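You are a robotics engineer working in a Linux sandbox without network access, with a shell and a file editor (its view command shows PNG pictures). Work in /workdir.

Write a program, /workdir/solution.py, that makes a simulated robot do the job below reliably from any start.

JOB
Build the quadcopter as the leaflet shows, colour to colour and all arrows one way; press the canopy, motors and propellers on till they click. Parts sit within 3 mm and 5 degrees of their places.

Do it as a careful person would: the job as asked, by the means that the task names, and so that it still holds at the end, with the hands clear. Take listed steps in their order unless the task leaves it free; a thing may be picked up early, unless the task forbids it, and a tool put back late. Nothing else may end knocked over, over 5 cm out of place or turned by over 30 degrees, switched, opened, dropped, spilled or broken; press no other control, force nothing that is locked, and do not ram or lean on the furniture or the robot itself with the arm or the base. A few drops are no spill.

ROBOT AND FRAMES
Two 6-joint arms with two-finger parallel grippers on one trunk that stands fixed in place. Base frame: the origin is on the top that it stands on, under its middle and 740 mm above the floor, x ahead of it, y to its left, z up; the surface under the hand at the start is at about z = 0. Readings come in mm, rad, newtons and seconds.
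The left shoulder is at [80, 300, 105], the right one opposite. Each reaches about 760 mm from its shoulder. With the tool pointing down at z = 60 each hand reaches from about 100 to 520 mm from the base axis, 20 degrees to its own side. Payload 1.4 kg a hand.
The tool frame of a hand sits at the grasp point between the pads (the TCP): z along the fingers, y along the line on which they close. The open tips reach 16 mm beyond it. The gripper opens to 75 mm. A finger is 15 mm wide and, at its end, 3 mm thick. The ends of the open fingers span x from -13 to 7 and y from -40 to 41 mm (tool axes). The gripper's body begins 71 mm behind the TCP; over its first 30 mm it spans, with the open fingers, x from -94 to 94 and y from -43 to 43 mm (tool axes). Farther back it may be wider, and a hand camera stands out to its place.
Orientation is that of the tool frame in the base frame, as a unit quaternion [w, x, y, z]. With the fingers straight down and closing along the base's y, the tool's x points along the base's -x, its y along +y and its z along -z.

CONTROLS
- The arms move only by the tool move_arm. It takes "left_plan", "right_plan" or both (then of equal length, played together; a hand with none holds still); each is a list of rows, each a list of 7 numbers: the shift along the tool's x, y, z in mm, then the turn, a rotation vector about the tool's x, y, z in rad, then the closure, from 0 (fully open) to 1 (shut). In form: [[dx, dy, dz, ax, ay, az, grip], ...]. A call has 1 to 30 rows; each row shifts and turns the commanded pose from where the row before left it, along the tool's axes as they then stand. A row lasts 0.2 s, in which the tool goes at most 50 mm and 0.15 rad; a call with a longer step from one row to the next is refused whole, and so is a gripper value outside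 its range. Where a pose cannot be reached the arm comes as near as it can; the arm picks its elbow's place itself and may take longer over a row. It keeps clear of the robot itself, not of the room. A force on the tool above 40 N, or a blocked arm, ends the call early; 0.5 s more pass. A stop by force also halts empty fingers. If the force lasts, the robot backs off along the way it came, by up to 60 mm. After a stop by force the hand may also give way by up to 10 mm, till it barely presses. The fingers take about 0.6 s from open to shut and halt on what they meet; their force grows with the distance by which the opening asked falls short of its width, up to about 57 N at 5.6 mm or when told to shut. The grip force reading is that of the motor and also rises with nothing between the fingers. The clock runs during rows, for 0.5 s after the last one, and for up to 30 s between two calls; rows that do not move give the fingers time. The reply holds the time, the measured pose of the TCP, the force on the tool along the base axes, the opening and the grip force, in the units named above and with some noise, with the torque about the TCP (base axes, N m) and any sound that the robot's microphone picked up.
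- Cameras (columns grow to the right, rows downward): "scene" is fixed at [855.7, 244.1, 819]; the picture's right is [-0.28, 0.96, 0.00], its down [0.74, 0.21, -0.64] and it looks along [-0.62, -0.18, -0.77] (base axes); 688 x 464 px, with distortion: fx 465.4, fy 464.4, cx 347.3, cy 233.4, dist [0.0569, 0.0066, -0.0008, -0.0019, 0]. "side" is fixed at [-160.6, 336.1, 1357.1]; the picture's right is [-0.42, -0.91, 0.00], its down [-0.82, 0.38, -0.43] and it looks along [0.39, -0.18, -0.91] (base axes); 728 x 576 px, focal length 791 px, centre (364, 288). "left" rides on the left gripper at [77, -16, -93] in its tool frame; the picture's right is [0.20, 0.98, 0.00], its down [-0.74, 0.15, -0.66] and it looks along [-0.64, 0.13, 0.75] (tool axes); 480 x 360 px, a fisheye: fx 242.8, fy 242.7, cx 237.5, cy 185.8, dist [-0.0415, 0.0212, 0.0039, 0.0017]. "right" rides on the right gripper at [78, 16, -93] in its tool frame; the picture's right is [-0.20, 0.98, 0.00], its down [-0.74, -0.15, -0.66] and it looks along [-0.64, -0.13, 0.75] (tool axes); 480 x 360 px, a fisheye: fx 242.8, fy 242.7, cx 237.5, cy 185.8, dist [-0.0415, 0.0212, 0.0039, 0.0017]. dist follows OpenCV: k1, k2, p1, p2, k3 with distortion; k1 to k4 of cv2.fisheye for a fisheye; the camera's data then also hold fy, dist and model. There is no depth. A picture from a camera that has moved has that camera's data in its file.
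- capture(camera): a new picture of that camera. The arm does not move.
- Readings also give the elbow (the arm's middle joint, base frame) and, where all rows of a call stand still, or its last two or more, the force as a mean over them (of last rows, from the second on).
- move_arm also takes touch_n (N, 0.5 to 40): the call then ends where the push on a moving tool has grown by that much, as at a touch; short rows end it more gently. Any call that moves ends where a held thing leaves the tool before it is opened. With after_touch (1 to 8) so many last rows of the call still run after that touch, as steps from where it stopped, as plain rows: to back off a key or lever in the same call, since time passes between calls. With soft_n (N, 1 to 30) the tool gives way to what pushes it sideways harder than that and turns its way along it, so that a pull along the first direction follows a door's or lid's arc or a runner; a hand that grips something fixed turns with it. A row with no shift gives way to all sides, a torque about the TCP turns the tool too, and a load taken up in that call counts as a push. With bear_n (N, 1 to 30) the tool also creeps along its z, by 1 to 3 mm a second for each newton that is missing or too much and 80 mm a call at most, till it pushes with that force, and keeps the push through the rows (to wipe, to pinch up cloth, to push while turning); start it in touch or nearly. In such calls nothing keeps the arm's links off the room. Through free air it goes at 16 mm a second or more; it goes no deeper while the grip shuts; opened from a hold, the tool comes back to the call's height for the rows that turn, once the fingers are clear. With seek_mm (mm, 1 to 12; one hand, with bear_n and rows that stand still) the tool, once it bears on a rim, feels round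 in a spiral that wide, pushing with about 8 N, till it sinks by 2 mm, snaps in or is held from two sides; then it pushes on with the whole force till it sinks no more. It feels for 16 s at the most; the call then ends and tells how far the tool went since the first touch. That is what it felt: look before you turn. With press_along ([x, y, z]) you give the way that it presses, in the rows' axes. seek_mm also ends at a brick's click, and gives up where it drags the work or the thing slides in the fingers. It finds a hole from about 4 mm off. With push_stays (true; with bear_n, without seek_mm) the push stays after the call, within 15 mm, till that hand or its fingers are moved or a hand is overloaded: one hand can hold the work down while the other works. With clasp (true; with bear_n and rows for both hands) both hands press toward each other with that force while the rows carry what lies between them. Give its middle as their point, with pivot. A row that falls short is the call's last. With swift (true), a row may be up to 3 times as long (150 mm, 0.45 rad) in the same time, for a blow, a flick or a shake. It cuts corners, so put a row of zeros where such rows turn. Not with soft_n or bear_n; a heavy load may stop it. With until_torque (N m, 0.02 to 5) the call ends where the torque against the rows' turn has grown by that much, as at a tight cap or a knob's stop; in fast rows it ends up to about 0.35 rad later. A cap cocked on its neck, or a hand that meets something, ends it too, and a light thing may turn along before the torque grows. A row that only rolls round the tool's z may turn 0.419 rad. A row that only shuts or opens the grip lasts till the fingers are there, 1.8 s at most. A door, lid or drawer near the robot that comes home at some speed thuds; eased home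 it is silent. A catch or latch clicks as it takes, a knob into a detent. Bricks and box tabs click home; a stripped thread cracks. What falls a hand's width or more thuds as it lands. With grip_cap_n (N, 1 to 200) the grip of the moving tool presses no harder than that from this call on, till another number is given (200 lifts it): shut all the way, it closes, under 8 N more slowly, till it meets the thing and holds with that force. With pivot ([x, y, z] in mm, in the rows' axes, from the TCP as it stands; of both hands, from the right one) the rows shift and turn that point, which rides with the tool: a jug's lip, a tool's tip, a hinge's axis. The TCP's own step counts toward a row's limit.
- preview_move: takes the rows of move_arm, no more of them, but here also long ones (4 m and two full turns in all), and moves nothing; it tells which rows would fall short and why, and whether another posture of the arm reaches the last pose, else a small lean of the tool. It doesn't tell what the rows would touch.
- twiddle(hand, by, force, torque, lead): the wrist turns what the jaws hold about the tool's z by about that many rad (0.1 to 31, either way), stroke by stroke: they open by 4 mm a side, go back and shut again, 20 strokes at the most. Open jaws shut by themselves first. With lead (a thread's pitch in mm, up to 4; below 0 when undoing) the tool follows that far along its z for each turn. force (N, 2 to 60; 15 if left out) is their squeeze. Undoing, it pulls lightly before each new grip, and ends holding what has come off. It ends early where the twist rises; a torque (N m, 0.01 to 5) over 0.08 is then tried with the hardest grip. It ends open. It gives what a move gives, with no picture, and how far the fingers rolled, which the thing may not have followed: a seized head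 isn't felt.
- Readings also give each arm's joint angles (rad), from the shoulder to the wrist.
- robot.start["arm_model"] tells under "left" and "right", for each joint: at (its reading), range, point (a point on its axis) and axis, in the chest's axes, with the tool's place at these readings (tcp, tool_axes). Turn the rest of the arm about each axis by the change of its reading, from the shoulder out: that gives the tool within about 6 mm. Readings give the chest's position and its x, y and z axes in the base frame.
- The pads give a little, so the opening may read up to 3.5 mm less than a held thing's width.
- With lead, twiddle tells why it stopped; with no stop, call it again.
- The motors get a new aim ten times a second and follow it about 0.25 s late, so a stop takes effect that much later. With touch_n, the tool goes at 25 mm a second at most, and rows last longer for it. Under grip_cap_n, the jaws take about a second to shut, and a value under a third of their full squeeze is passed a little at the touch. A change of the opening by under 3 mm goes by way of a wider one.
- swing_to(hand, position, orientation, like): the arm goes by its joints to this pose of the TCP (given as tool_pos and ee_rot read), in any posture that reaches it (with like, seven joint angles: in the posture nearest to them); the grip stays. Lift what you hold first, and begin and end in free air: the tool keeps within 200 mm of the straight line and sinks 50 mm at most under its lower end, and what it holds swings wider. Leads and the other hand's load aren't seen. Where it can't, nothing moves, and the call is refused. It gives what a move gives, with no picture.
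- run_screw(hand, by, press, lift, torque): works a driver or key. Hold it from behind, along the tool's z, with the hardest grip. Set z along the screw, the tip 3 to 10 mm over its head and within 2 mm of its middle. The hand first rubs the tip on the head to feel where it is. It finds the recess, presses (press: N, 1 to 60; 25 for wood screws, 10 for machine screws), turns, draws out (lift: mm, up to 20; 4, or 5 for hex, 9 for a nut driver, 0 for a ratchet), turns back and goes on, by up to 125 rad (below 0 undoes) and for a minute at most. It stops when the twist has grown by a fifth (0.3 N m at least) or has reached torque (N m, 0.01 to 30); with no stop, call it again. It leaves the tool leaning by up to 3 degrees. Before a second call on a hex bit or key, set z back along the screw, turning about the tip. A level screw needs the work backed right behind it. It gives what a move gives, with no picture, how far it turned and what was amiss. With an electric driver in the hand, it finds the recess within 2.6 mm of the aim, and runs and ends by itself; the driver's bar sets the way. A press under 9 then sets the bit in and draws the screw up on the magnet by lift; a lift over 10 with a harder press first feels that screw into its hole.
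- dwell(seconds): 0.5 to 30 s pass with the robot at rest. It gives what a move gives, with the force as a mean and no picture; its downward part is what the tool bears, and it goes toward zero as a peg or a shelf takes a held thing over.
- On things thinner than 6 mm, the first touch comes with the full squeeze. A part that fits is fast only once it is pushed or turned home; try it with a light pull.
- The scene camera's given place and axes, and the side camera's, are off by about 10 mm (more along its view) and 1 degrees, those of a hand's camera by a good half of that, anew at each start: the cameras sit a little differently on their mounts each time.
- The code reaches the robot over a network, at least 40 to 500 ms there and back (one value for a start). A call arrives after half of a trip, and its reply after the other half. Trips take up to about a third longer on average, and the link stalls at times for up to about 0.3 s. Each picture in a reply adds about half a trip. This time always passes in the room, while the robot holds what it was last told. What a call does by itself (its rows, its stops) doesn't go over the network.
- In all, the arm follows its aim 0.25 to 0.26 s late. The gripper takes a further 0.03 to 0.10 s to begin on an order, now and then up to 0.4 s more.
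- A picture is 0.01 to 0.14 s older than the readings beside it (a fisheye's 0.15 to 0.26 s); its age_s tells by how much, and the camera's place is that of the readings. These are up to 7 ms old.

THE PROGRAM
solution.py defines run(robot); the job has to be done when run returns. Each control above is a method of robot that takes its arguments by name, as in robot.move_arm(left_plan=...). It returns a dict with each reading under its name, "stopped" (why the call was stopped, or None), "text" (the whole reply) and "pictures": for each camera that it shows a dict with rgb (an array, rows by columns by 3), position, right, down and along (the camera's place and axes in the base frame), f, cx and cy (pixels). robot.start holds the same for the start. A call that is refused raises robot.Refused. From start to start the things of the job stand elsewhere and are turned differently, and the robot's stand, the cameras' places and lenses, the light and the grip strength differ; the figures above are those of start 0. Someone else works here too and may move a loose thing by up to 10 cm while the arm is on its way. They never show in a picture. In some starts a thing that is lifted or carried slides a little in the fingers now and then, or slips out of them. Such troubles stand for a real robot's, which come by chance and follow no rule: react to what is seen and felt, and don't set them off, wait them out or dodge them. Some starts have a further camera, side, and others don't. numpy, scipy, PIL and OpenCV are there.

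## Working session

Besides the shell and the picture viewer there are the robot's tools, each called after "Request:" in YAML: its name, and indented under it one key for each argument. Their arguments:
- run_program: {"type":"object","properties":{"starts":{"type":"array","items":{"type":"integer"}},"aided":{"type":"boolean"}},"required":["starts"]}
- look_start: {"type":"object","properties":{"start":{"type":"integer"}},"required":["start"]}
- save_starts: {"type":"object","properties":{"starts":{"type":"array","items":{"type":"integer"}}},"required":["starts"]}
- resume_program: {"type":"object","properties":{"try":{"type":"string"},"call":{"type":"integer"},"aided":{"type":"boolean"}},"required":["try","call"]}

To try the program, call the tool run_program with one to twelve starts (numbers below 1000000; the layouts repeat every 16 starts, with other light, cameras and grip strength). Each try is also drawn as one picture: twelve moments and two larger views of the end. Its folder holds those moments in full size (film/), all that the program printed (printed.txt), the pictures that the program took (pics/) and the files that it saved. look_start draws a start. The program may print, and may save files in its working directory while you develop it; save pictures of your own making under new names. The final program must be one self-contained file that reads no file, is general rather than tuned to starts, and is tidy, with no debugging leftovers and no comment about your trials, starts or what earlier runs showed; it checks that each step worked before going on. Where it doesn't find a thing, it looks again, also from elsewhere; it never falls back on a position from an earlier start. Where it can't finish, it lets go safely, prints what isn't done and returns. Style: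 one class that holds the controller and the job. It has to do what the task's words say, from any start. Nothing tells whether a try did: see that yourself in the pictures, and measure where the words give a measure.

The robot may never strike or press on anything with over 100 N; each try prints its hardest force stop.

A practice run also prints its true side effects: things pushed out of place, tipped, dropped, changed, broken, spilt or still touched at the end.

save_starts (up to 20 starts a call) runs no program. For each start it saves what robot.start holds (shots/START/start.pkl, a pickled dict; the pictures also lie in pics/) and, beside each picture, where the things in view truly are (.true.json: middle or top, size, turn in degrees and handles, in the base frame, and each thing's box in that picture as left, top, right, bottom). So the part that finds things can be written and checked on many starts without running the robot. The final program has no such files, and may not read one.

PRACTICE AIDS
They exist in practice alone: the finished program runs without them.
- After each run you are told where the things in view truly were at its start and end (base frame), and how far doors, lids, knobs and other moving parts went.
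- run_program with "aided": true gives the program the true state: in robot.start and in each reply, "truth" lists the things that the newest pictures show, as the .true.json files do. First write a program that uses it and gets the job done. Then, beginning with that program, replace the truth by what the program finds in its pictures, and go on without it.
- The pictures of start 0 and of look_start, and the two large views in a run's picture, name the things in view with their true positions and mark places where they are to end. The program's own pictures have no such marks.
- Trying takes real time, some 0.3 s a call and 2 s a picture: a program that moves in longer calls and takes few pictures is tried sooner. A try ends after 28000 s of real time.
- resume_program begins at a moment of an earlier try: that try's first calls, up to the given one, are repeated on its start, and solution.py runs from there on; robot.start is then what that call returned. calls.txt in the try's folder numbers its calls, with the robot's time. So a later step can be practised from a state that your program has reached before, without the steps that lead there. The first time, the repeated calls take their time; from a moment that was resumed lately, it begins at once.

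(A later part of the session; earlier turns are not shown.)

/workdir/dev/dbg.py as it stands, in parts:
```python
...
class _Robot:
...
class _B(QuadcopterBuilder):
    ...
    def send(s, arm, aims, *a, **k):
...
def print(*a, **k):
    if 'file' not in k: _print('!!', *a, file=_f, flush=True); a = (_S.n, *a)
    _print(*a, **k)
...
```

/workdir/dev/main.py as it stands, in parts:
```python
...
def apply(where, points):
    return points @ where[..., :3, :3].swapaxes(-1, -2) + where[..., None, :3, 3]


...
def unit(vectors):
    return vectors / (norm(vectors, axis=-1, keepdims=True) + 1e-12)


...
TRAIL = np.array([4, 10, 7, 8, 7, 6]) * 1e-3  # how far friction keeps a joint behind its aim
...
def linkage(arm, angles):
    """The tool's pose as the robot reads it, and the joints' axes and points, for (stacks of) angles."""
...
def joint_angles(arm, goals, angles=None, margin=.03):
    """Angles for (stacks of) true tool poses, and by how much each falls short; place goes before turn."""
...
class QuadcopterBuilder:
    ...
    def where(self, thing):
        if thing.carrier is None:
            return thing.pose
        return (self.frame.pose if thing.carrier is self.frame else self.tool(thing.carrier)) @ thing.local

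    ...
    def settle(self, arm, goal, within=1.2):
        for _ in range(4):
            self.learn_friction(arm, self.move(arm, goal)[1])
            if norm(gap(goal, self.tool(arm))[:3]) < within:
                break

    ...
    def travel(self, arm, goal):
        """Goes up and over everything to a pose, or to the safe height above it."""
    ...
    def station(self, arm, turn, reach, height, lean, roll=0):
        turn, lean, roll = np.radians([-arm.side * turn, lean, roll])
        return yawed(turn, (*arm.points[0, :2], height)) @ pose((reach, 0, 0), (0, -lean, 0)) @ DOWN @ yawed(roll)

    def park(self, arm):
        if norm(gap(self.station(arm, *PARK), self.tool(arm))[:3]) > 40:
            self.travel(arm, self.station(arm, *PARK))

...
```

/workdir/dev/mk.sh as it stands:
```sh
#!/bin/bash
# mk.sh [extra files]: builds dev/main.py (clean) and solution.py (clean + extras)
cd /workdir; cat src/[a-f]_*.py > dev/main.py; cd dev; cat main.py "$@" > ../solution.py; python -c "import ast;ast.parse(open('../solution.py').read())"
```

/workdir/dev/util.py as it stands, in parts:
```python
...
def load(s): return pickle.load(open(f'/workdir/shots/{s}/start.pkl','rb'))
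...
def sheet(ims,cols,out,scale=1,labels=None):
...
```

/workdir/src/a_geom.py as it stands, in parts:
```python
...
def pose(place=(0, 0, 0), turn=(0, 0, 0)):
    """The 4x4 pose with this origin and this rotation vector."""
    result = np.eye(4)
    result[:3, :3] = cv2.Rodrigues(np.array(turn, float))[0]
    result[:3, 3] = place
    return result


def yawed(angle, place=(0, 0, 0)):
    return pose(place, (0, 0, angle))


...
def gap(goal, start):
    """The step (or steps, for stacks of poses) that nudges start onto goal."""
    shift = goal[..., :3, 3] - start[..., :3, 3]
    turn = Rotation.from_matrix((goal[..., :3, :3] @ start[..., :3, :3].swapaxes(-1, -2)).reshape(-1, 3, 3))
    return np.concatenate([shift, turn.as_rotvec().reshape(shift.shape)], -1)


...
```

```bash
cd /workdir/runs/007_start5; sed -n '1,2p;27,140p' dbg.txt | cut -c1-330; grep -n -i "click\|sound\|heard" dbg.txt | cut -c1-250
```

```text
camera left 0.9121115042623049 0.91 [ 79.8 -15.3 -94.6]
camera right 0.9476334869899704 0.95 [ 73.6  12.3 -85.2]
25 r survey LOOK ca?44 gpr86
== PICK battery left [190.6 198.2   1.4] tilt 0.0 lean 0 q [ 0.8 -0.2  2.4  0.9  1.5 -0.7]
26 l pick>pick>travel [188.4 197.3  94.4] w 75.0 F [ 2 -1  1] 
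27 l pick>pick LOOK ba96 bo75 gmo56 ymo83 rpr99 ypr73 bpr84
28 l pick>pick>settle>move [169.2 244.7  50.6] w 75.0 F [ 1 -4  2]  left hand out of reach, approached as far as the arm can: row 8 (row 8: the arm would meet the robot's body; short by 6.0 mm and 0.0 rad)
!! the left arm stopped: a row fell short
== PICK battery left [168.3 249.9   1.1] tilt 0.0 lean 0 q [ 0.7 -0.4  2.6  1.   1.5 -0.9]
29 l pick>pick>travel [168.3 251.3  92.3] w 75.0 F [ 1 -2  0] 
30 l pick>pick LOOK ba98 bo?35 ymo78 rpr94 ypr85
31 l pick>pick>settle>move [167.7 253.   81.4] w 75.0 F [ 0 -3  2]  left hand out of reach, approached as far as the arm can: row 2 (row 2: the arm would meet the robot's body; short by 4.0 mm and 0.0 rad)
!! the left arm stopped: a row fell short
== PICK board left [390.4 287.   11.8] tilt 0.2 lean 10 q [ 0.1  0.3  1.8  1.   1.4 -1.5]
32 l pick>pick>travel [398.9 289.5  94.4] w 75.0 F [-4  0 -2] 
33 l pick>pick LOOK ba90 bo63 rmo87 ymo79 rpr73 ypr77
34 l pick>pick>settle>move [400.6 288.3  53.9] w 75.0 F [ 0 -1  2] 
35 l pick>pick LOOK fr70 bo71 rmo87 ymo81 rpr53 ypr63
36 l pick>pick>set_fingers [399.9 288.7  52.1] w 33.5 F [0 0 2] 
37 l pick>pick>settle>move [400.  288.1  33.7] w 33.5 F [0 0 2] 
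38 l pick>pick>settle>move [399.5 287.8  32.2] w 33.5 F [4 0 1] 
39 l pick>pick>settle>move [397.8 288.4  32.2] w 33.5 F [-1  0 -1] 
40 l pick>pick>settle>move [399.9 288.7  32. ] w 33.5 F [-1  0  1] 
41 l pick>pick>set_fingers [399.7 288.1  32.4] w 21.1 F [ 1 -1  0] 
42 l pick>pick>rise>move [399.7 287.4  92.9] w 21.1 F [ 0  0 -2] 
43 l pick>pick LOOK ba94 bo67 rmo87 ymo81 rpr62 ypr77
    local [ 2.5 -7.9 20.6] [-0.2 -0.3 -0.3] sd [0.2 0.1 0.3 0.5 0.5 0.4]
    TRUE [-18.7 281. ] [72.0, 87.0] tilt 1 yaw -77.0 frame [346.0, 7.0, 22.0] -13.0
44 l insert>travel [344.5  14.8  99.4] w 21.1 F [-4  5 -2] rel [-2.5 -3.1 41.8] tilt 0.8 yaw -0.5
45 l insert LOOK fr84 bo71 ca?48 rpr88
    local [ 2.5 -7.9 20.7] [-0.3 -0.4 -0.4] sd [0.2 0.1 0.2 0.4 0.4 0.3]
    TRUE [-3.4 -2.8] [79.0, 93.0] tilt 0 yaw 0.0 frame [346.0, 7.0, 22.0] -13.0
46 l insert>settle>move [345.4  13.7  68.4] w 21.1 F [-1  2  1] rel [-1.6 -3.9 10.7] tilt 0.5 yaw -0.2
47 l insert>settle>move [345.8  14.4  68.3] w 21.1 F [0 0 0] rel [-1.3 -3.1 10.6] tilt 0.6 yaw -0.1
48 l insert>settle>move [345.2  15.7  66.8] w 21.1 F [ 2 -2  1] rel [-2.4 -1.9  9. ] tilt 0.6 yaw -0.0
49 l insert>settle>move [346.3  14.9  68.1] w 21.1 F [-6  4 -3] rel [-0.9 -2.4 10.4] tilt 0.2 yaw -0.2
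50 l insert LOOK fr80 bo69 ca?47 rpr98
    local [ 2.5 -7.9 20.7] [-0.3 -0.4 -0.3] sd [0.2 0.1 0.2 0.4 0.4 0.3]
    TRUE [-1.5 -2.4] [47.0, 62.0] tilt 0 yaw 0.0 frame [346.0, 7.0, 22.0] -13.0
51 l insert>line_up [348.4  16.8  68.2] w 21.1 F [0 0 0] rel [ 0.9  0.3 10.3] tilt 0.9 yaw -0.2
52 l insert>line_up [349.   17.1  68.3] w 21.1 F [-2  1 -2] rel [ 1.3  0.6 10.5] tilt 0.5 yaw -0.1
53 l insert>line_up [347.4  15.7  68.4] w 21.1 F [ 0  0 -1] rel [ 0.  -1.1 10.6] tilt 0.4 yaw -0.4
54 l insert>line_up [348.4  16.8  68.2] w 21.1 F [ 0  0 -2] rel [ 0.8  0.3 10.4] tilt 0.7 yaw -0.3
55 l insert [348.7  15.9  64.8] w 21.1 F [-2  0  0] rel [ 1.2 -0.4  6.9] tilt 0.8 yaw -0.4
56 l insert>move [347.6  16.5  57.1] w 21.1 F [ 4 -3  2] rel [-0.1 -0.3 -0.7] tilt 0.2 yaw -0.2
57 l insert>move [347.1  15.5  56.9] w 21.1 F [ 5 -5  6] rel [-0.3 -1.4 -0.9] tilt 0.2 yaw -0.4
58 l insert LOOK fr80 bo68 rpr96
    local [ 2.5 -7.9 20.7] [-0.3 -0.4 -0.3] sd [0.1 0.1 0.2 0.4 0.3 0.3]
    TRUE [ 0.2 -1. ] [36.0, 51.0] tilt 1 yaw 0.0 frame [345.0, 6.0, 22.0] -13.0
59 l insert [347.5  15.9  57.3] w 21.1 F [ 1 -1  0] rel [-0.1 -0.9 -0.5] tilt 0.2 yaw -0.3
60 l insert>set_fingers [347.4  15.9  57.2] w 32.0 F [ 1 -1  0] 
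61 l insert>rise>move [346.9  17.2  86. ] w 32.0 F [ 0  0 -2] 
62 l insert LOOK fr87 ca?45 rpr88
    TRUE [0. 0.] [36.0, 50.0] tilt 0 yaw 0.0 frame [345.0, 6.0, 22.0] -13.0
== PICK canopy right [ 312.3 -217.8    4.8] tilt 0.6 lean 0 q [ 0.2 -0.   2.2  1.   1.6  2. ]
63 l pick>pick>take_turn>park>travel [223.8 418.8 127.2] w 32.0 F [3 1 1] 
64 r pick>pick>travel [ 313.4 -219.5   96.9] w 75.0 F [ 0 -2  2] 
65 r pick>pick LOOK ca69 bmo68 gpr68 bpr84
66 r pick>pick>settle>move [ 313.2 -218.4   75.8] w 75.0 F [0 0 3] 
67 r pick>pick LOOK ca71 bmo67 gpr55 bpr82
68 r pick>pick>set_fingers [ 312.2 -218.7   74. ] w 69.0 F [1 0 2] 
69 r pick>pick>settle>move [ 312.7 -219.2   41.1] w 69.0 F [-1 -1  2] 
70 r pick>pick>set_fingers [ 313.5 -219.3   40.9] w 54.2 F [-1 -2  3] 
71 r pick>pick>rise>move [ 312.9 -219.6  112.5] w 54.2 F [ 0  0 -3] 
72 r pick>pick LOOK ca71 gmo69 bmo70 gpr?0 bpr93
    local [ 0.  -0.  36.6] [ 0.2 -0.7  0.3] sd [0.2 0.2 0.2 0.4 0.3 0.3]
    TRUE [  18.9 -228.6] [76.0, 121.0] tilt 0 yaw 175.0 frame [345.0, 6.0, 22.0] -13.0
73 r insert>travel [346.4   9.  116.2] w 54.2 F [-6 -5 -2] rel [ 0.7  2.9 62.7] tilt 5.3 yaw 0.2
74 r insert LOOK fr94 ca80 ymo76
    local [ 0.1 -0.1 36.6] [ 0.3 -0.7  0.3] sd [0.1 0.2 0.2 0.3 0.3 0.3]
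    TRUE [0.3 3.1] [76.0, 128.0] tilt 5 yaw 0.0 frame [345.0, 6.0, 22.0] -13.0
75 r insert>settle>move [345.    8.7  84. ] w 54.2 F [-1 -1  1] rel [-1.5 -0.  30.5] tilt 0.4 yaw 0.4
76 r insert>settle>move [345.1   8.2  79.3] w 54.2 F [-6 -5 -2] rel [-1.5 -1.  25.8] tilt 0.4 yaw 0.4
77 r insert LOOK fr95 ba58 ca92 ymo78 bpr79
    local [ 0.1 -0.2 36.6] [ 0.3 -0.7  0.3] sd [0.1 0.2 0.1 0.3 0.3 0.3]
    TRUE [0. 0.] [41.0, 86.0] tilt 0 yaw 0.0 frame [345.0, 6.0, 22.0] -13.0
78 r insert>line_up [348.4  10.5  79. ] w 54.2 F [-1 -2 -1] rel [ 1.4  2.6 25.4] tilt 0.4 yaw 0.2
79 r insert>line_up [348.8  11.1  78.1] w 54.2 F [2 3 2] rel [ 1.8  3.3 24.5] tilt 0.5 yaw 0.1
80 r insert>line_up [346.3   7.2  78.6] w 54.2 F [-2 -2 -1] rel [-0.1 -1.7 25. ] tilt 0.8 yaw -0.2
81 r insert>line_up [345.7   8.8  78.3] w 54.2 F [-3 -3 -2] rel [-1.3 -0.  24.7] tilt 0.6 yaw -0.2
82 r insert>line_up [348.8  10.   76.8] w 54.2 F [1 1 1] rel [ 1.8  2.1 23.2] tilt 0.1 yaw -0.3
83 r insert>line_up [346.6   8.3  74.7] w 54.2 F [ 0 -1 -1] rel [-0.3 -0.4 21.1] tilt 0.8 yaw -0.3
84 r insert [346.    8.2  72.5] w 54.2 F [2 2 2] rel [-1.  -0.7 18.9] tilt 0.9 yaw -0.3
85 r insert>move [344.8   8.5  59.5] w 54.2 F [7 6 1] rel [-2.2 -0.7  5.9] tilt 1.0 yaw -0.1
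86 r insert>move [345.4   8.1  54.1] w 54.2 F [4 5 3] rel [-1.1 -0.6  0.5] tilt 0.2 yaw 0.0 heard: snap
87 r insert>move [345.1   8.2  54.2] w 54.2 F [4 4 5] rel [-1.4 -0.4  0.6] tilt 0.2 yaw 0.1
88 r insert LOOK fr92 ba58 ca91 ymo74 bpr70
    local [ 0.  -0.2 36.7] [ 0.3 -0.7  0.3] sd [0.1 0.2 0.1 0.3 0.3 0.3]
    TRUE [0. 0.] [16.0, 61.0] tilt 0 yaw 0.0 frame [345.0, 6.0, 22.0] -13.0
89 r insert [344.7   8.4  53.7] w 54.2 F [1 0 9] rel [-1.6 -0.3  0.1] tilt 0.2 yaw 0.2
90 r insert [344.2   8.9  53. ] w 54.2 F [ 1  2 16] rel [-2.3 -0.  -0.6] tilt 0.1 yaw 0.3
91 r insert [344.1   8.9  51.9] w 54.2 F [ 0 -1 20] rel [-2.4  0.1 -1.7] tilt 0.1 yaw 0.1
92 r insert [343.2   8.7  50.8] w 54.2 F [ 0  0 26] rel [-3.3 -0.4 -2.8] tilt 0.3 yaw 0.2
93 r insert [345.6   7.4  54.3] w 54.2 F [3 3 4] rel [-0.5 -1.   0.7] tilt 0.2 yaw 0.1
94 r insert>set_fingers [344.1   7.7  52. ] w 67.2 F [1 2 2] 
95 r insert>rise>move [343.9   8.3  86.9] w 67.2 F [ 0 -1 -3] 
96 r insert LOOK fr95 ba60 ymo74 rpr90 bpr82
    TRUE [0. 0.] [16.0, 61.0] tilt 0 yaw 0.0 frame [344.0, 6.0, 22.0] -13.0
== PICK red motor left [465.5 338.9  -0.4] tilt 0.1 lean 0 q [-0.2  0.6  1.4  1.2  1.6  1.2]
97 r pick>pick>take_turn>park>travel [ 225.9 -414.4  128.1] w 67.2 F [ 3 -1  0] 
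98 l pick>pick>travel [466.  336.2  95.1] w 75.0 F [-7  0 -2] 
99 l pick>pick LOOK rmo89 rpr95 ypr74
100 l pick>pick>settle>move [465.5 337.3  54.1] w 75.0 F [-3  0  1] 
101 l pick>pick LOOK rmo87 rpr90 ypr75
102 l pick>pick>set_fingers [466.2 336.9  51.2] w 30.4 F [-1  0  0] 
103 l pick>pick>settle>move [465.6 337.   28.9] w 30.4 F [1 1 2] 
104 l pick>pick>settle>move [465.8 337.   28.1] w 30.4 F [2 0 1] 
105 l pick>pick>settle>move [465.8 337.2  27.9] w 30.4 F [ 1 -1  0] 
106 l pick>pick>settle>move [465.8 337.7  27.9] w 30.4 F [-2 -1  0] 
107 l pick>pick>set_fingers [466.3 337.8  28. ] w 15.5 F [-2  0 -1] 
108 l pick>pick>rise>move [466.1 336.3  99.6] w 15.5 F [-12  -2  -5] 
109 l pick>pick LOOK rmo57 rpr95 ypr82
    local [-1.3 -0.  28.6] [-0.1  0.3 -0.2] sd [0.6 0.4 0.7 0.9 1.1 4.9]
    TRUE [107.4 412.2] [74.0, 105.0] tilt 1 yaw 3.0 frame [344.0, 6.0, 22.0] -13.0
110 l insert>travel [267.8 -37.9 106.7] w 15.5 F [-2  4 -1] rel [-2.4 -1.  63.1] tilt 0.6 yaw -29.8
111 l insert LOOK fr91 rmo62 gmo82 bmo?46 gpr74 bpr96
109:86 r insert>move [345.4   8.1  54.1] w 54.2 F [4 5 3] rel [-1.1 -0.6  0.5] tilt 0.2 yaw 0.0 heard: snap
158:125 l insert>move [268.6 -37.9  43.9] w 15.5 F [ 1 -1  3] rel [-1.3 -0.3  0.3] tilt 0.3 yaw -30.4 heard: snap
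246:193 l insert>move [298.2  84.3  43.4] w 15.5 F [ 4 -3  8] rel [0.  1.1 0.6] tilt 0.1 yaw 75.1 heard: snap
294:229 l insert [411.8  62.7  44. ] w 15.6 F [-3  2  3] rel [-2.9  1.1  0.3] tilt 0.9 yaw 135.1 heard: snap
337:264 l insert>move [272.1 -38.9  59.7] w 11.9 F [ 3 -6  2] rel [-0.4  0.9 -0.9] tilt 0.2 yaw 165.0 heard: snap, pop
385:302 r insert>move [392.2 -64.6  60.1] w 11.7 F [1 1 0] rel [ 0.9  0.2 -1.9] tilt 0.2 yaw 120.1 heard: snap
429:336 l insert>move [295.7  82.2  58.1] w 11.9 F [ 4 -4  1] rel [-0.5  0.3 -0.1] tilt 0.3 yaw -30.1 heard: snap, pop
471:368 l insert>move [416.7  60.8  62.5] w 11.9 F [ 5 -4  1] rel [-0.4  1.2  2.6] tilt 0.2 yaw 134.8 heard: snap, pop
```

View /workdir/runs/007_start5/film.png

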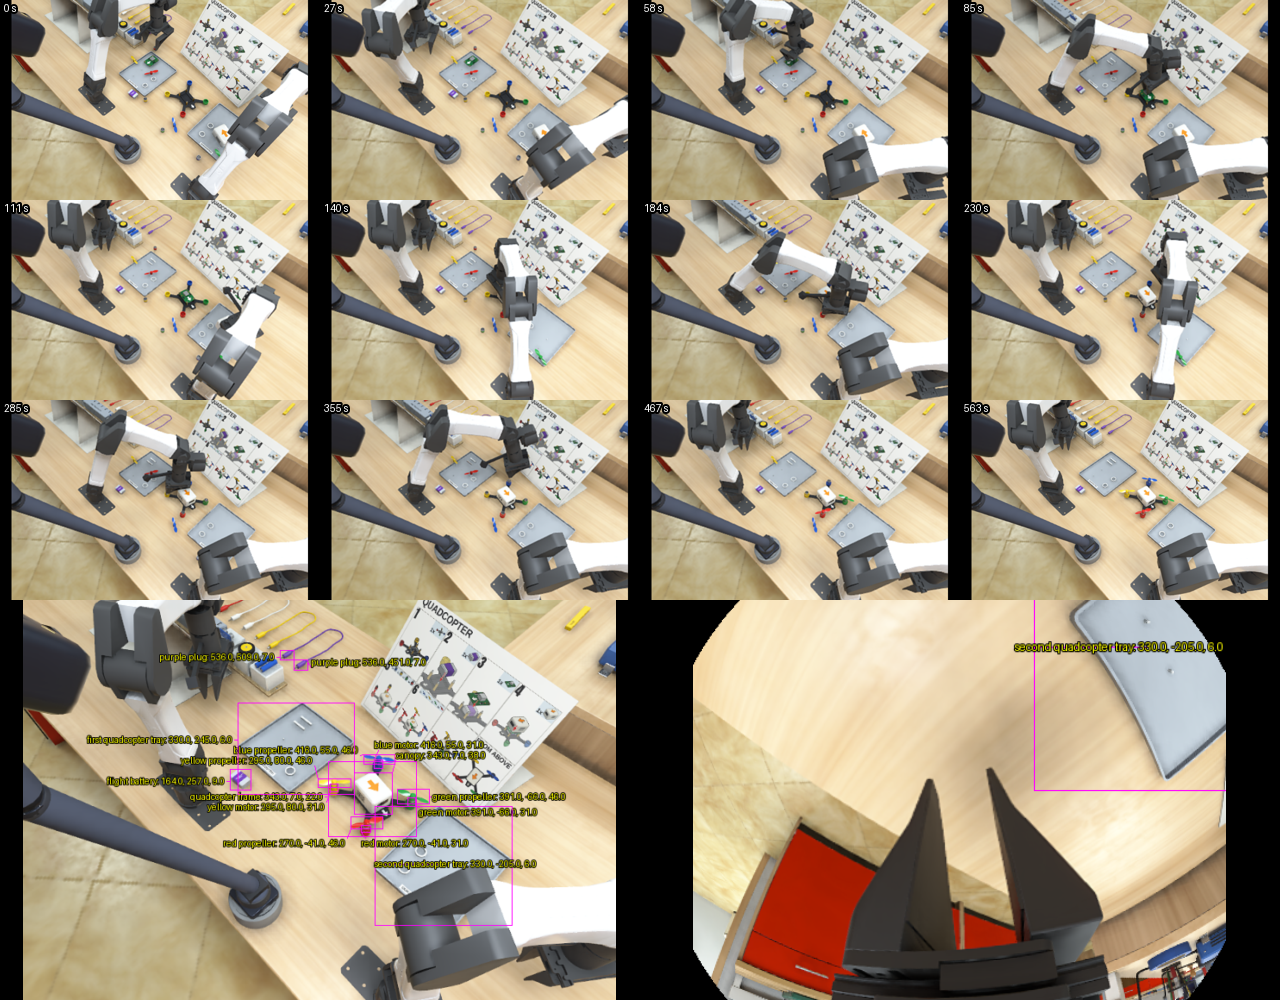

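```bash
cd /workdir/runs/007_start5; sed -n '141,480p' dbg.txt | grep -v "pick>\|LOOK\|settle\|line_up\|travel\|local" | sed 's/\[[^]]*\] w/w/; s/ frame.*//; s/ yaw [-0-9.]*//; s/  */ /g' | cut -c1-110
```

```text
 TRUE [-2.5 -1.1] [79.0, 109.0] tilt 1
 TRUE [-0.5 -0.7] [31.0, 61.0] tilt 1
123 l insert w 15.5 F [-2 2 1] rel [1.2 0.3 9.3] tilt 1.1
124 l insert>move w 15.5 F [ 4 -4 1] rel [-1.4 0.5 1.5] tilt 0.6
125 l insert>move w 15.5 F [ 1 -1 3] rel [-1.3 -0.3 0.3] tilt 0.3 heard: snap
126 l insert>move w 15.5 F [ 4 -6 7] rel [-1.3 -0.2 0.3] tilt 0.4
 TRUE [-0.7 0.3] [16.0, 46.0] tilt 1
128 l insert w 15.5 F [ 3 -5 10] rel [-0.9 0.2 -0.2] tilt 0.6
129 l insert w 15.5 F [ 1 -4 14] rel [-1.2 0.1 -0.8] tilt 0.5
130 l insert w 15.5 F [-1 3 20] rel [-1.3 0.3 -1.7] tilt 0.6
131 l insert w 15.5 F [-2 3 24] rel [-1.9 -0.3 -2.4] tilt 0.6
132 l insert w 15.5 F [1 0 2] rel [-1. 0.6 0.7] tilt 0.5
133 l insert>set_fingers w 29.6 F [ 1 -1 2] 
134 l insert>rise>move w 29.6 F [-2 4 -2] 
 TRUE [-0.7 0.3] [16.0, 46.0] tilt 0
== PICK green motor right [159.2 -29.1 0.3] tilt 0.3 lean 0 q [ 1.2 0.3 1.9 1. 1.6 -0.1]
 TRUE [-234.2 -14.7] [74.0, 105.0] tilt 0
 TRUE [-1.5 0. ] [76.0, 106.0] tilt 0
 TRUE [-1.5 0. ] [28.0, 58.0] tilt 0
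157 r insert w 15.5 F [-4 -3 0] rel [-0.3 -0.2 8. ] tilt 0.8
158 r insert>move w 15.5 F [3 2 2] rel [-0.9 -0.1 5.3] tilt 0.6
159 r insert>move w 15.5 F [3 2 2] rel [-0.9 1.4 1.8] tilt 0.2
160 r insert>move w 15.5 F [4 4 2] rel [0. 1.3 0.8] tilt 0.3
 TRUE [-0.5 0.2] [16.0, 46.0] tilt 0
162 r insert w 15.5 F [-2 -1 8] rel [0.4 0.4 0.3] tilt 0.3
163 r insert w 15.5 F [-5 -3 13] rel [-0.3 0.7 -0.6] tilt 0.2
164 r insert w 15.5 F [-3 -2 19] rel [-0.6 0.8 -1.2] tilt 0.2
165 r insert w 15.5 F [ 0 0 26] rel [-2. 0.8 -2.4] tilt 0.4
166 r insert w 15.5 F [-2 -2 0] rel [-0.1 0.6 1. ] tilt 0.1
167 r insert>set_fingers w 29.4 F [ 0 -1 2] 
168 r insert>rise>move w 29.4 F [-4 -4 -2] 
 TRUE [0.4 0.5] [16.0, 46.0] tilt 0
== PICK yellow motor left [209.3 132.5 -0.1] tilt 0.4 lean 0 q [0.8 0.1 2.1 0.9 1.5 0.1]
 TRUE [-98.4 28.2] [78.0, 108.0] tilt 0
 TRUE [-1.2 -1.7] [79.0, 110.0] tilt 1
 TRUE [ 0.8 -1.2] [29.0, 60.0] tilt 1
191 l insert w 15.5 F [-2 2 1] rel [ 0.3 -0.6 8.3] tilt 0.8
192 l insert>move w 15.5 F [ 3 -2 1] rel [-0.1 1.1 1.9] tilt 0.1
193 l insert>move w 15.5 F [ 4 -3 8] rel [0. 1.1 0.6] tilt 0.1 heard: snap
194 l insert>move w 15.5 F [ 3 -2 7] rel [-0.2 0.8 0.5] tilt 0.1
 TRUE [-0.4 -0.5] [16.0, 46.0] tilt 1
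196 l insert w 15.5 F [0 0 8] rel [-0.2 1.2 0.5] tilt 0.1
197 l insert w 15.5 F [-1 -2 14] rel [-0.2 1. -0. ] tilt 0.2
198 l insert w 15.5 F [-1 0 20] rel [-0.7 0.3 -0.6] tilt 0.2
199 l insert w 15.5 F [-1 0 25] rel [-0.7 0.9 -1. ] tilt 0.2
200 l insert w 15.5 F [-1 -1 2] rel [0. 1.8 0.9] tilt 0.2
201 l insert>set_fingers w 29.6 F [-1 0 1] 
202 l insert>rise>move w 29.6 F [ 1 0 -3] 
 TRUE [ 0.5 -0.2] [16.0, 46.0] tilt 0
== PICK blue motor left [ 176.9 -208.2 0.4] tilt 0.1 lean 20 q [1.3 0.9 0.9 1. 1.6 0.1]
 TRUE [-177.3 -309.3] [79.0, 110.0] tilt 0
 TRUE [1. 2.8] [79.0, 109.0] tilt 1
 TRUE [1.3 1.9] [27.0, 58.0] tilt 1
226 l insert w 15.6 F [-2 2 2] rel [ 0.9 -1.4 8.1] tilt 0.5
227 l insert>move w 15.6 F [ 3 -2 3] rel [ 1.1 -0.8 7.6] tilt 0.6
 TRUE [ 1.9 -1.1] [24.0, 54.0] tilt 0
229 l insert w 15.6 F [-3 2 3] rel [-2.9 1.1 0.3] tilt 0.9 heard: snap
230 l insert w 15.6 F [-4 2 12] rel [-3.8 0.8 -0.8] tilt 1.2
231 l insert w 15.6 F [-1 0 18] rel [-4.2 1.5 -1.5] tilt 1.4
232 l insert w 15.6 F [-3 3 24] rel [-5.8 1.8 -4.3] tilt 2.0
233 l insert w 15.6 F [-2 1 1] rel [-2.1 2. 0.5] tilt 1.1
234 l insert>set_fingers w 28.6 F [-1 1 0] 
235 l insert>rise>move w 28.6 F [ 0 0 -3] 
 TRUE [-0.6 0.1] [16.0, 46.0] tilt 0
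== PICK red propeller left [336.7 231. 4.5] tilt 0.2 lean 0 q [ 0.3 0.3 1.9 1. 1.5 -0.2]
 TRUE [ 11. 278.1] [79.0, 96.0] tilt 0
 TRUE [-2.2 3.4] [80.0, 98.0] tilt 2
 TRUE [-0.4 -0.3] [48.0, 66.0] tilt 1
263 l insert w 11.9 F [-1 2 2] rel [ 0.5 -0.3 5.6] tilt 0.5
264 l insert>move w 11.9 F [ 3 -6 2] rel [-0.4 0.9 -0.9] tilt 0.2 heard: snap, pop
265 l insert>move w 11.9 F [ 4 -4 5] rel [-0.7 0.5 -0.9] tilt 0.3
 TRUE [-0.4 -0.3] [38.0, 55.0] tilt 1
267 l insert w 11.9 F [0 1 6] rel [-0.3 0.8 -1.5] tilt 0.4
268 l insert w 11.9 F [ 3 -3 14] rel [-1.2 0.3 -2.4] tilt 0.6
269 l insert w 11.9 F [-3 4 18] rel [-1.9 -0.3 -3.5] tilt 0.7
270 l insert w 11.9 F [ 1 -1 25] rel [-1.6 1.4 -5.1] tilt 0.6
271 l insert w 11.9 F [ 4 -4 4] rel [-1. 0.8 -0.6] tilt 0.7
272 l insert>set_fingers w 24.8 F [ 3 -2 2] 
273 l insert>rise>move w 24.8 F [-4 5 -1] 
 TRUE [-0.4 -0.3] [38.0, 55.0] tilt 0
== PICK green propeller right [ 239.8 -265.6 4.9] tilt 0.4 lean 0 q [ 0.4 -0.1 2.4 0.9 1.6 -1. ]
 TRUE [-112.6 -228.9] [78.0, 95.0] tilt 1
 TRUE [-1.3 2.3] [76.0, 93.0] tilt 1
 TRUE [-2. 1.1] [49.0, 66.0] tilt 0
301 r insert w 11.7 F [-3 -1 0] rel [0. 1.4 5.1] tilt 0.5
302 r insert>move w 11.7 F [1 1 0] rel [ 0.9 0.2 -1.9] tilt 0.2 heard: snap
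303 r insert>move w 11.7 F [4 3 4] rel [ 0.7 0.5 -2.1] tilt 0.3
 TRUE [0.1 0.6] [38.0, 55.0] tilt 1
305 r insert w 11.7 F [2 2 9] rel [-0.9 1.3 -2.4] tilt 0.4
306 r insert w 11.7 F [-2 -2 14] rel [-1.6 1.5 -3.2] tilt 0.4
307 r insert w 11.7 F [ 1 1 20] rel [-1.8 1.4 -4. ] tilt 0.4
308 r insert w 11.7 F [ 0 0 24] rel [-3.3 0.5 -5.7] tilt 0.6
309 r insert w 11.7 F [1 1 2] rel [ 0.3 0.4 -1.4] tilt 0.5
310 r insert>set_fingers w 24.8 F [-1 0 0] 
311 r insert>rise>move w 24.8 F [-2 -1 -3] 
 TRUE [ 0.3 -0.4] [38.0, 55.0] tilt 0
== PICK yellow propeller left [332.5 351.8 1.8] tilt 8.2 lean 0 q [-0.4 0.3 2. 1. 1.4 0.9]
 TRUE [-17.3 272.8] [73.0, 100.0] tilt 8
 TRUE [-0.9 -1.8] [80.0, 97.0] tilt 1
 TRUE [-3.3 -0.2] [46.0, 63.0] tilt 0
335 l insert w 11.9 F [0 2 1] rel [-0.6 0.5 3.1] tilt 0.6
336 l insert>move w 11.9 F [ 4 -4 1] rel [-0.5 0.3 -0.1] tilt 0.3 heard: snap, pop
337 l insert>move w 11.9 F [0 1 4] rel [-1.3 -0.6 -0.3] tilt 0.4
 TRUE [-0.1 -0.6] [38.0, 55.0] tilt 1
339 l insert w 11.9 F [-1 0 6] rel [-0.4 -0.1 -0.5] tilt 0.4
340 l insert w 11.9 F [ 2 -2 14] rel [-0.6 -0.4 -1. ] tilt 0.4
341 l insert w 11.9 F [ 3 -2 19] rel [-0.7 -0.7 -1.7] tilt 0.4
342 l insert w 11.9 F [ 0 0 25] rel [-0.7 -1. -2.2] tilt 0.4
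343 l insert w 11.9 F [ 4 -2 2] rel [-0.6 -0.2 0. ] tilt 0.5
344 l insert>set_fingers w 24.8 F [ 3 -2 0] 
345 l insert>rise>move w 24.8 F [ 1 0 -2] 
 TRUE [-0.1 -0.6] [38.0, 55.0] tilt 0
== PICK blue propeller left [213.6 -45.4 0.9] tilt 0.5 lean 10 q [ 1.2 0.4 1.7 0.9 1.4 -1. ]
 TRUE [-179.1 -141.1] [80.0, 98.0] tilt 1
 TRUE [-2.5 -0.3] [80.0, 97.0] tilt 1
 TRUE [ 0.6 -0.6] [48.0, 65.0] tilt 1
367 l insert w 11.9 F [-2 1 -1] rel [-1.3 1.3 6.6] tilt 0.8
368 l insert>move w 11.9 F [ 5 -4 1] rel [-0.4 1.2 2.6] tilt 0.2 heard: snap, pop
369 l insert>move w 11.9 F [-2 1 2] rel [-0.8 0.5 -1.1] tilt 0.3
370 l insert>move w 11.9 F [-5 4 -1] rel [-0.5 -0.1 -0.8] tilt 0.2
 TRUE [-0.6 0.1] [38.0, 55.0] tilt 1
372 l insert w 11.9 F [0 0 6] rel [-0.7 1.5 -0.6] tilt 1.1
373 l insert w 11.9 F [ 1 -2 12] rel [-0.9 1.5 -1.5] tilt 1.0
374 l insert w 11.9 F [ 0 -2 18] rel [-1.2 1.4 -2.5] tilt 1.2
375 l insert w 11.9 F [-1 0 24] rel [-2.1 0.7 -3.8] tilt 1.4
```

```bash
cd /workdir/runs/007_start5; python - <<'E'
import pickle
st,log=pickle.load(open('log.pkl','rb'))
for i,(k,kw,r) in enumerate(log):
    if 'heard' in r['text']: print(i+1,k,[l for l in r['text'].split('\n') if 'heard' in l],r.get('heard'))
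print(log[160][2]['text'][:300]); print(log[263][2].keys()); print([t for t in log[273][2]['truth'] if 'red' in t['name'] or 'frame' in t['name']])
E
sed -n '160,162p;263,266p' calls.txt | cut -c1-200; ls | grep -v jpg; du -sh .; df -h /workdir | tail -1; grep -A1 "insert LOOK" dbg.txt | grep -v "^--" | sed -n '15,70p' | grep local | awk 'NR%3==2'
```

```text
86 move_arm ['heard: snap'] snap
125 move_arm ['heard: snap'] snap
193 move_arm ['heard: snap'] snap
229 move_arm ['heard: snap'] snap
264 move_arm ['heard: snap, pop'] snap, pop
302 move_arm ['heard: snap'] snap
336 move_arm ['heard: snap, pop'] snap, pop
368 move_arm ['heard: snap, pop'] snap, pop
taken
dict_keys(['stopped', 'text', 'time_s', 'left_tool_pos', 'left_ee_rot', 'left_force', 'left_wrist_torque', 'left_gripper_width', 'left_grip_force', 'left_joint angles', 'left_elbow', 'right_tool_pos', 'right_ee_rot', 'right_force', 'right_wrist_torque', 'right_gripper_width', 'right_grip_force', 'right_joint angles', 'right_elbow', "left joints allow a turn about the tool's z of", 'chest position', 'chest axes', 'heard', 'truth', 'pictures'])
[{'name': 'quadcopter frame', 'centre': [343.0, 8.0, 22.0], 'size': [148.0, 148.0, 43.0], 'yaw': -12.0, 'tilt': 0, 'foot_top_z': [0.0, 43.0]}, {'name': 'red motor', 'centre': [269.0, -40.0, 31.0], 'size': [17.0, 17.0, 30.0], 'yaw': -147.0, 'tilt': 0, 'foot_top_z': [16.0, 46.0]}, {'name': 'red propeller', 'centre': [269.0, -40.0, 46.0], 'size': [72.0, 13.0, 16.0], 'yaw': 153.0, 'tilt': 0, 'foot_top_z': [38.0, 55.0]}]
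160 247.4 s move_arm
161 247.6 s capture
162 249.3 s move_arm
263 391.9 s move_arm
264 393.4 s move_arm
265 395.0 s move_arm
266 395.2 s capture
calls.txt
dbg.txt
film
film.png
log.pkl
pics
printed.txt
solution.py
82M	.
/dev/vda        252G  2.1G   80G   3% /
    local [-1.3 -0.  28.6] [-0.2  0.3 -0. ] sd [0.5 0.3 0.6 0.8 0.9 4. ]
    local [ 0.1 -0.  27. ] [0.2 0.2 0.3] sd [0.4 0.3 0.6 0.8 0.7 3.4]
    local [-0.7  0.1 27.8] [-0.3  0.2  0.5] sd [0.5 0.3 0.6 0.8 0.9 4.1]
    local [ 2.4 -0.1 29.4] [ 0.  -1.2 -0.2] sd [0.5 0.4 0.6 1.3 1.  3.5]
    local [ 2.5  0.  21.6] [-0.7  0.6 -0.2] sd [0.5 0.3 0.5 1.1 0.8 0.6]
    local [-0.4 -0.3 23.1] [ 0.6 -0.7  0.5] sd [0.4 0.3 0.5 1.1 0.7 0.4]
    local [ 0.8 -0.  19.2] [-0.   0.1  0.2] sd [0.5 0.3 0.6 1.4 0.8 0.5]
```

```bash
cd /workdir/dev; cat > sh.py <<'E'
import sys; from util import *
d=glob.glob(f'../runs/{sys.argv[1]}')[0]; N=[int(a) for a in sys.argv[2:]]
sheet([cv2.imread(f'{d}/o{n:04d}.jpg')[:560,120:840] for n in N],3 if len(N)!=4 else 2,'../v/a.png',.8 if len(N)>4 else 1,N)
E
python sh.py 007_start5 50 77 127 135 266 274
```

```text
(no output)
```

View /workdir/v/a.png

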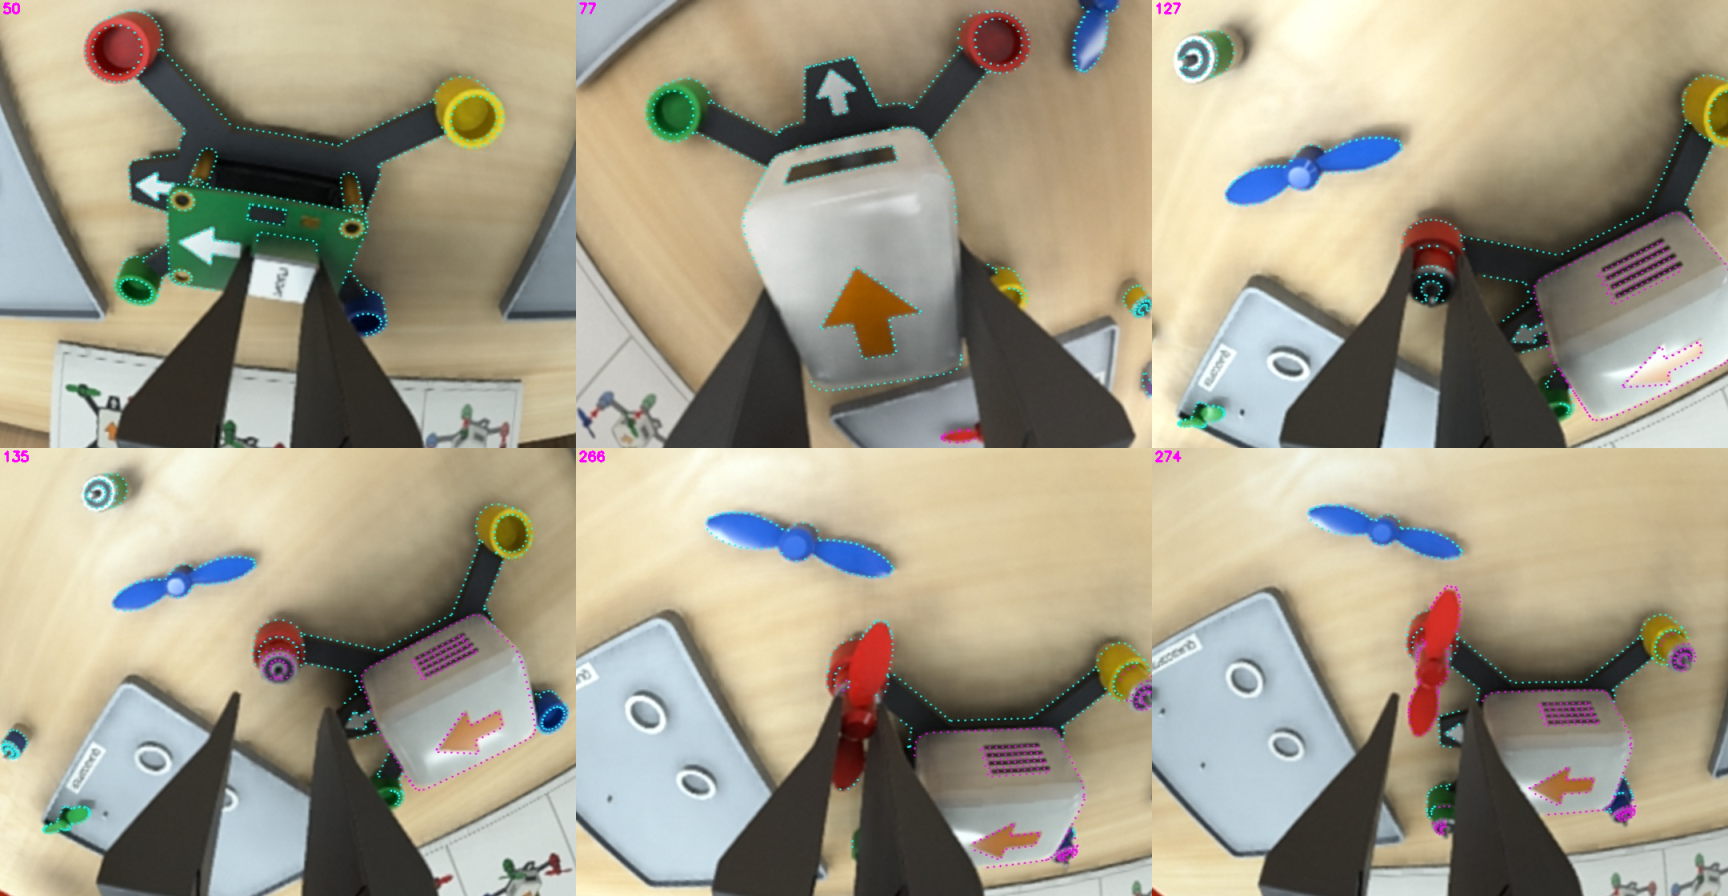

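```bash
cd /workdir/dev; cat > e5.py <<'E'

def run(robot):
    B=_B(_Robot(robot)); rng=np.random.default_rng(0); out=[]; pv=[]
    try:
        for a in B.arms: B.park(a)
        arm=B.arms[0]; B.travel(arm,B.station(arm,0,230,95,0))
        for i in range(260):
            r,z,lean,roll,side=rng.uniform(85,190),rng.choice([22,50,95]),rng.uniform(-35,20),rng.uniform(-115,115),rng.uniform(-.4,.4)*(i%2)
            T=B.station(arm,0,r,z,lean)@pose(turn=(side,0,0))@yawed(np.radians(roll)); q,sh=joint_angles(arm,T)
            if sh>.2: continue
            Ts=linkage(arm,np.linspace(arm.aim,q,4))[0]; t=robot.preview_move(left_plan=np.c_[gap(inv(Ts[:-1])@Ts[1:],pose()),[.6]*3].tolist())['text']; pv.append((q,t))
        arm=B.arms[1]; B.travel(arm,B.station(arm,-20,390,80,0)); B.settle(arm,B.station(arm,-20,390,60,0)); q0=arm.angles.copy()
        for mode in ('back2','back_slow','dither1','dither2','all_back','all_dither'):
            for i in range(14):
                m=np.array([0,0,0,1,1,1.]) if 'all' not in mode else np.ones(6)
                aim=np.where(m>0,q0+rng.uniform(-.008,.008,6),arm.angles+arm.bias); d=m*TRAIL; before=arm.angles.copy()
                if mode in('back2','all_back'): A=[aim-4*d]*2+[aim]
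                if mode=='back_slow': A=[aim-k*d for k in (5,5,5,3,1.5,.5,0)]
                if mode=='dither1': A=[aim+d*k*(-1)**j for j,k in enumerate(np.linspace(3.5,0,14))]
                if mode in('dither2','all_dither'): A=[aim+d*k*(-1)**j for j,k in enumerate(np.linspace(2.5,0,11)) for _ in (0,1)]
                B.send(arm,A,2); q1=arm.angles.copy()
                if i<3: B.send(arm,[aim],2)
                out.append((mode,aim,before,q1,arm.angles.copy()))
    finally: pickle.dump((out,pv,B.arms),open('e5.pkl','wb'))
E
./mk.sh dbg.py e5.py
```

```text
(no output)
```

Request:
run_program:
  starts: [11]
  aided: true

```text
start 11: the program crashed; ended at 291 s after 318 calls; force stops 0; side effects: none; picture: runs/008_start11/film.png
truly, at the start (base frame, mm): quadcopter frame middle [222.0, 92.0, 22.0], turned 88.0 degrees; flight battery middle [73.0, 92.0, 9.0], turned -146.0 degrees; flight board middle [386.0, 434.0, 17.0], turned 160.0 degrees; canopy middle [364.0, 62.0, 22.0], turned 40.0 degrees; red motor middle [166.0, 245.0, 19.0], turned -132.0 degrees; green motor middle [80.0, 36.0, 15.0], turned 85.0 degrees; yellow motor middle [266.0, 386.0, 19.0], turned -40.0 degrees; blue motor middle [257.0, -48.0, 15.0], turned 163.0 degrees; red propeller middle [141.0, 375.0, 7.0], turned 97.0 degrees; green propeller middle [185.0, -173.0, 12.0], turned 172.0 degrees; yellow propeller middle [372.0, 340.0, 12.0], turned 20.0 degrees; blue propeller middle [369.0, -141.0, 12.0], turned 153.0 degrees; first quadcopter tray middle [269.0, 318.0, 6.0], turned -96.0 degrees; second quadcopter tray middle [280.0, -155.0, 6.0], turned -90.0 degrees; purple plug middle [486.0, 501.0, 7.0], turned 90.0 degrees; purple plug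 middle [486.0, 559.0, 7.0], turned 90.0 degrees
truly, at the end (base frame, mm): quadcopter frame middle [222.0, 92.0, 22.0], turned 88.0 degrees; flight battery middle [73.0, 92.0, 9.0], turned -146.0 degrees; flight board middle [386.0, 434.0, 17.0], turned 160.0 degrees; canopy middle [364.0, 62.0, 22.0], turned 40.0 degrees; red motor middle [166.0, 245.0, 19.0], turned -132.0 degrees; green motor middle [80.0, 36.0, 15.0], turned 85.0 degrees; yellow motor middle [266.0, 386.0, 19.0], turned -40.0 degrees; blue motor middle [257.0, -48.0, 15.0], turned 163.0 degrees; red propeller middle [141.0, 375.0, 7.0], turned 97.0 degrees; green propeller middle [185.0, -173.0, 12.0], turned 172.0 degrees; yellow propeller middle [372.0, 340.0, 12.0], turned 20.0 degrees; blue propeller middle [369.0, -141.0, 12.0], turned 153.0 degrees; first quadcopter tray middle [269.0, 318.0, 6.0], turned -96.0 degrees; purple plug middle [486.0, 501.0, 7.0], turned 90.0 degrees; purple plug middle [486.0, 559.0, 7.0], turned 90.0 degrees; masking tape middle [850.0, -370.0, 133.0], turned 0.0 degrees
Traceback (most recent call last):
  File "solution.py", line 977, in run
    B.send(arm,A,2); q1=arm.angles.copy()
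    ~~~~~~^^^^^^^^^
  File "solution.py", line 923, in send
    try: return super().send(arm, aims, *a, **k)
                ~~~~~~~~~~~~^^^^^^^^^^^^^^^^^^^^
  File "solution.py", line 670, in send
    reply = self.robot.move_arm(**{arm.name + "_plan": rows[first:first + 30].tolist()})
  File "solution.py", line 911, in call
    _S.n += 1; r = getattr(s.r, k)(**kw); _S.last = r; _S.log.append((k, kw, r))
                   ~~~~~~~~~~~~~~~^^^^^^
Refused: row 1 steps farther than a row can; nothing moved
```

```bash
cd /workdir/dev; cat > t4.py <<'E'
from main import *; import pickle,glob
np.set_printoptions(precision=1,suppress=True,linewidth=220)
out,pv,arms=pickle.load(open(glob.glob('../runs/008*/e5.pkl')[0],'rb'))
for mode in dict.fromkeys(o[0] for o in out):
    A,B,Q,Q2=[np.array(x)*1e3 for x in zip(*[o[1:] for o in out if o[0]==mode])]
    print(mode,'mean',(Q-A).mean(0),'sd',(Q-A).std(0),'late',np.abs(Q2-Q).max(0))
arm=arms[0]; im=np.full((700,1400,3),255,np.uint8)
for q,t in pv:
    T,ax,P=linkage(arm,q); c=apply(T,np.array([[83,-16,-100]]))[0]; bad='short' in t and 'row ' in t
    r=norm(c[:2]-P[0,:2]); cv2.circle(im,(int(r*3),int(690-c[2]*3)),4,(0,0,255) if bad else (0,160,0),-1)
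    u=unit(P[2]-P[1]); d=c-P[1]; s=d@u; cv2.circle(im,(700+int(norm(d-s*u)*3),int(400-s*3)),4,(0,0,255) if bad else (0,160,0),-1)
for x in range(0,230,20):
    for o in (0,700): cv2.putText(im,str(x),(o+x*3-10,12),0,.4,(0,0,0))
    cv2.putText(im,str(x),(0,690-x*3),0,.4,(0,0,0))
cv2.imwrite('../v/a.png',im); print(len(pv),set(t[:150] for q,t in pv[:25]))
E
python t4.py
```

```text
back2 mean [-0.2 -2.6  1.4 -8.  -7.2 -5.2] sd [0.8 0.8 1.1 3.9 1.9 1.9] late [0. 0. 0. 0. 0. 0.]
back_slow mean [ 0.  -2.3 -0.9 -4.3 -9.6 -9.3] sd [0.6 0.6 2.  4.  2.2 1.9] late [0.1 0.1 0.2 0.2 0.  0. ]
dither1 mean [-0.4 -1.8 -7.8  9.4 -1.  -3. ] sd [0.5 0.7 2.3 1.9 1.1 1.3] late [0.1 0.1 0.2 0.3 0.1 0. ]
dither2 mean [ -0.    0.8 -13.2  10.9  -0.7  -0.2] sd [0.7 1.4 3.8 4.6 1.3 1.4] late [0. 0. 0. 0. 0. 0.]
242 {"left hand would fall short: row 3 (row 3: the arm would meet the robot's body; short by 9.0 mm and 0.017 rad; no clear posture reaches the last pose f", "left hand would fall short: row 3 (row 3: the arm would meet the robot's body; short by 25.0 mm and 0.436 rad; no clear posture reaches the last pose ", "left hand would fall short: row 3 (row 3: the arm would meet the robot's body; short by 21.0 mm and 0.087 rad; no clear posture reaches the last pose ", "left hand would fall short: row 3 (row 3: the arm would meet the robot's body; short by 22.0 mm and 0.07 rad; no clear posture reaches the last pose f", 'every row is in reach', "left hand would fall short: row 3 (row 3: the arm would meet the robot's body; short by 25.0 mm and 0.209 rad; no clear posture reaches the last pose "}
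```

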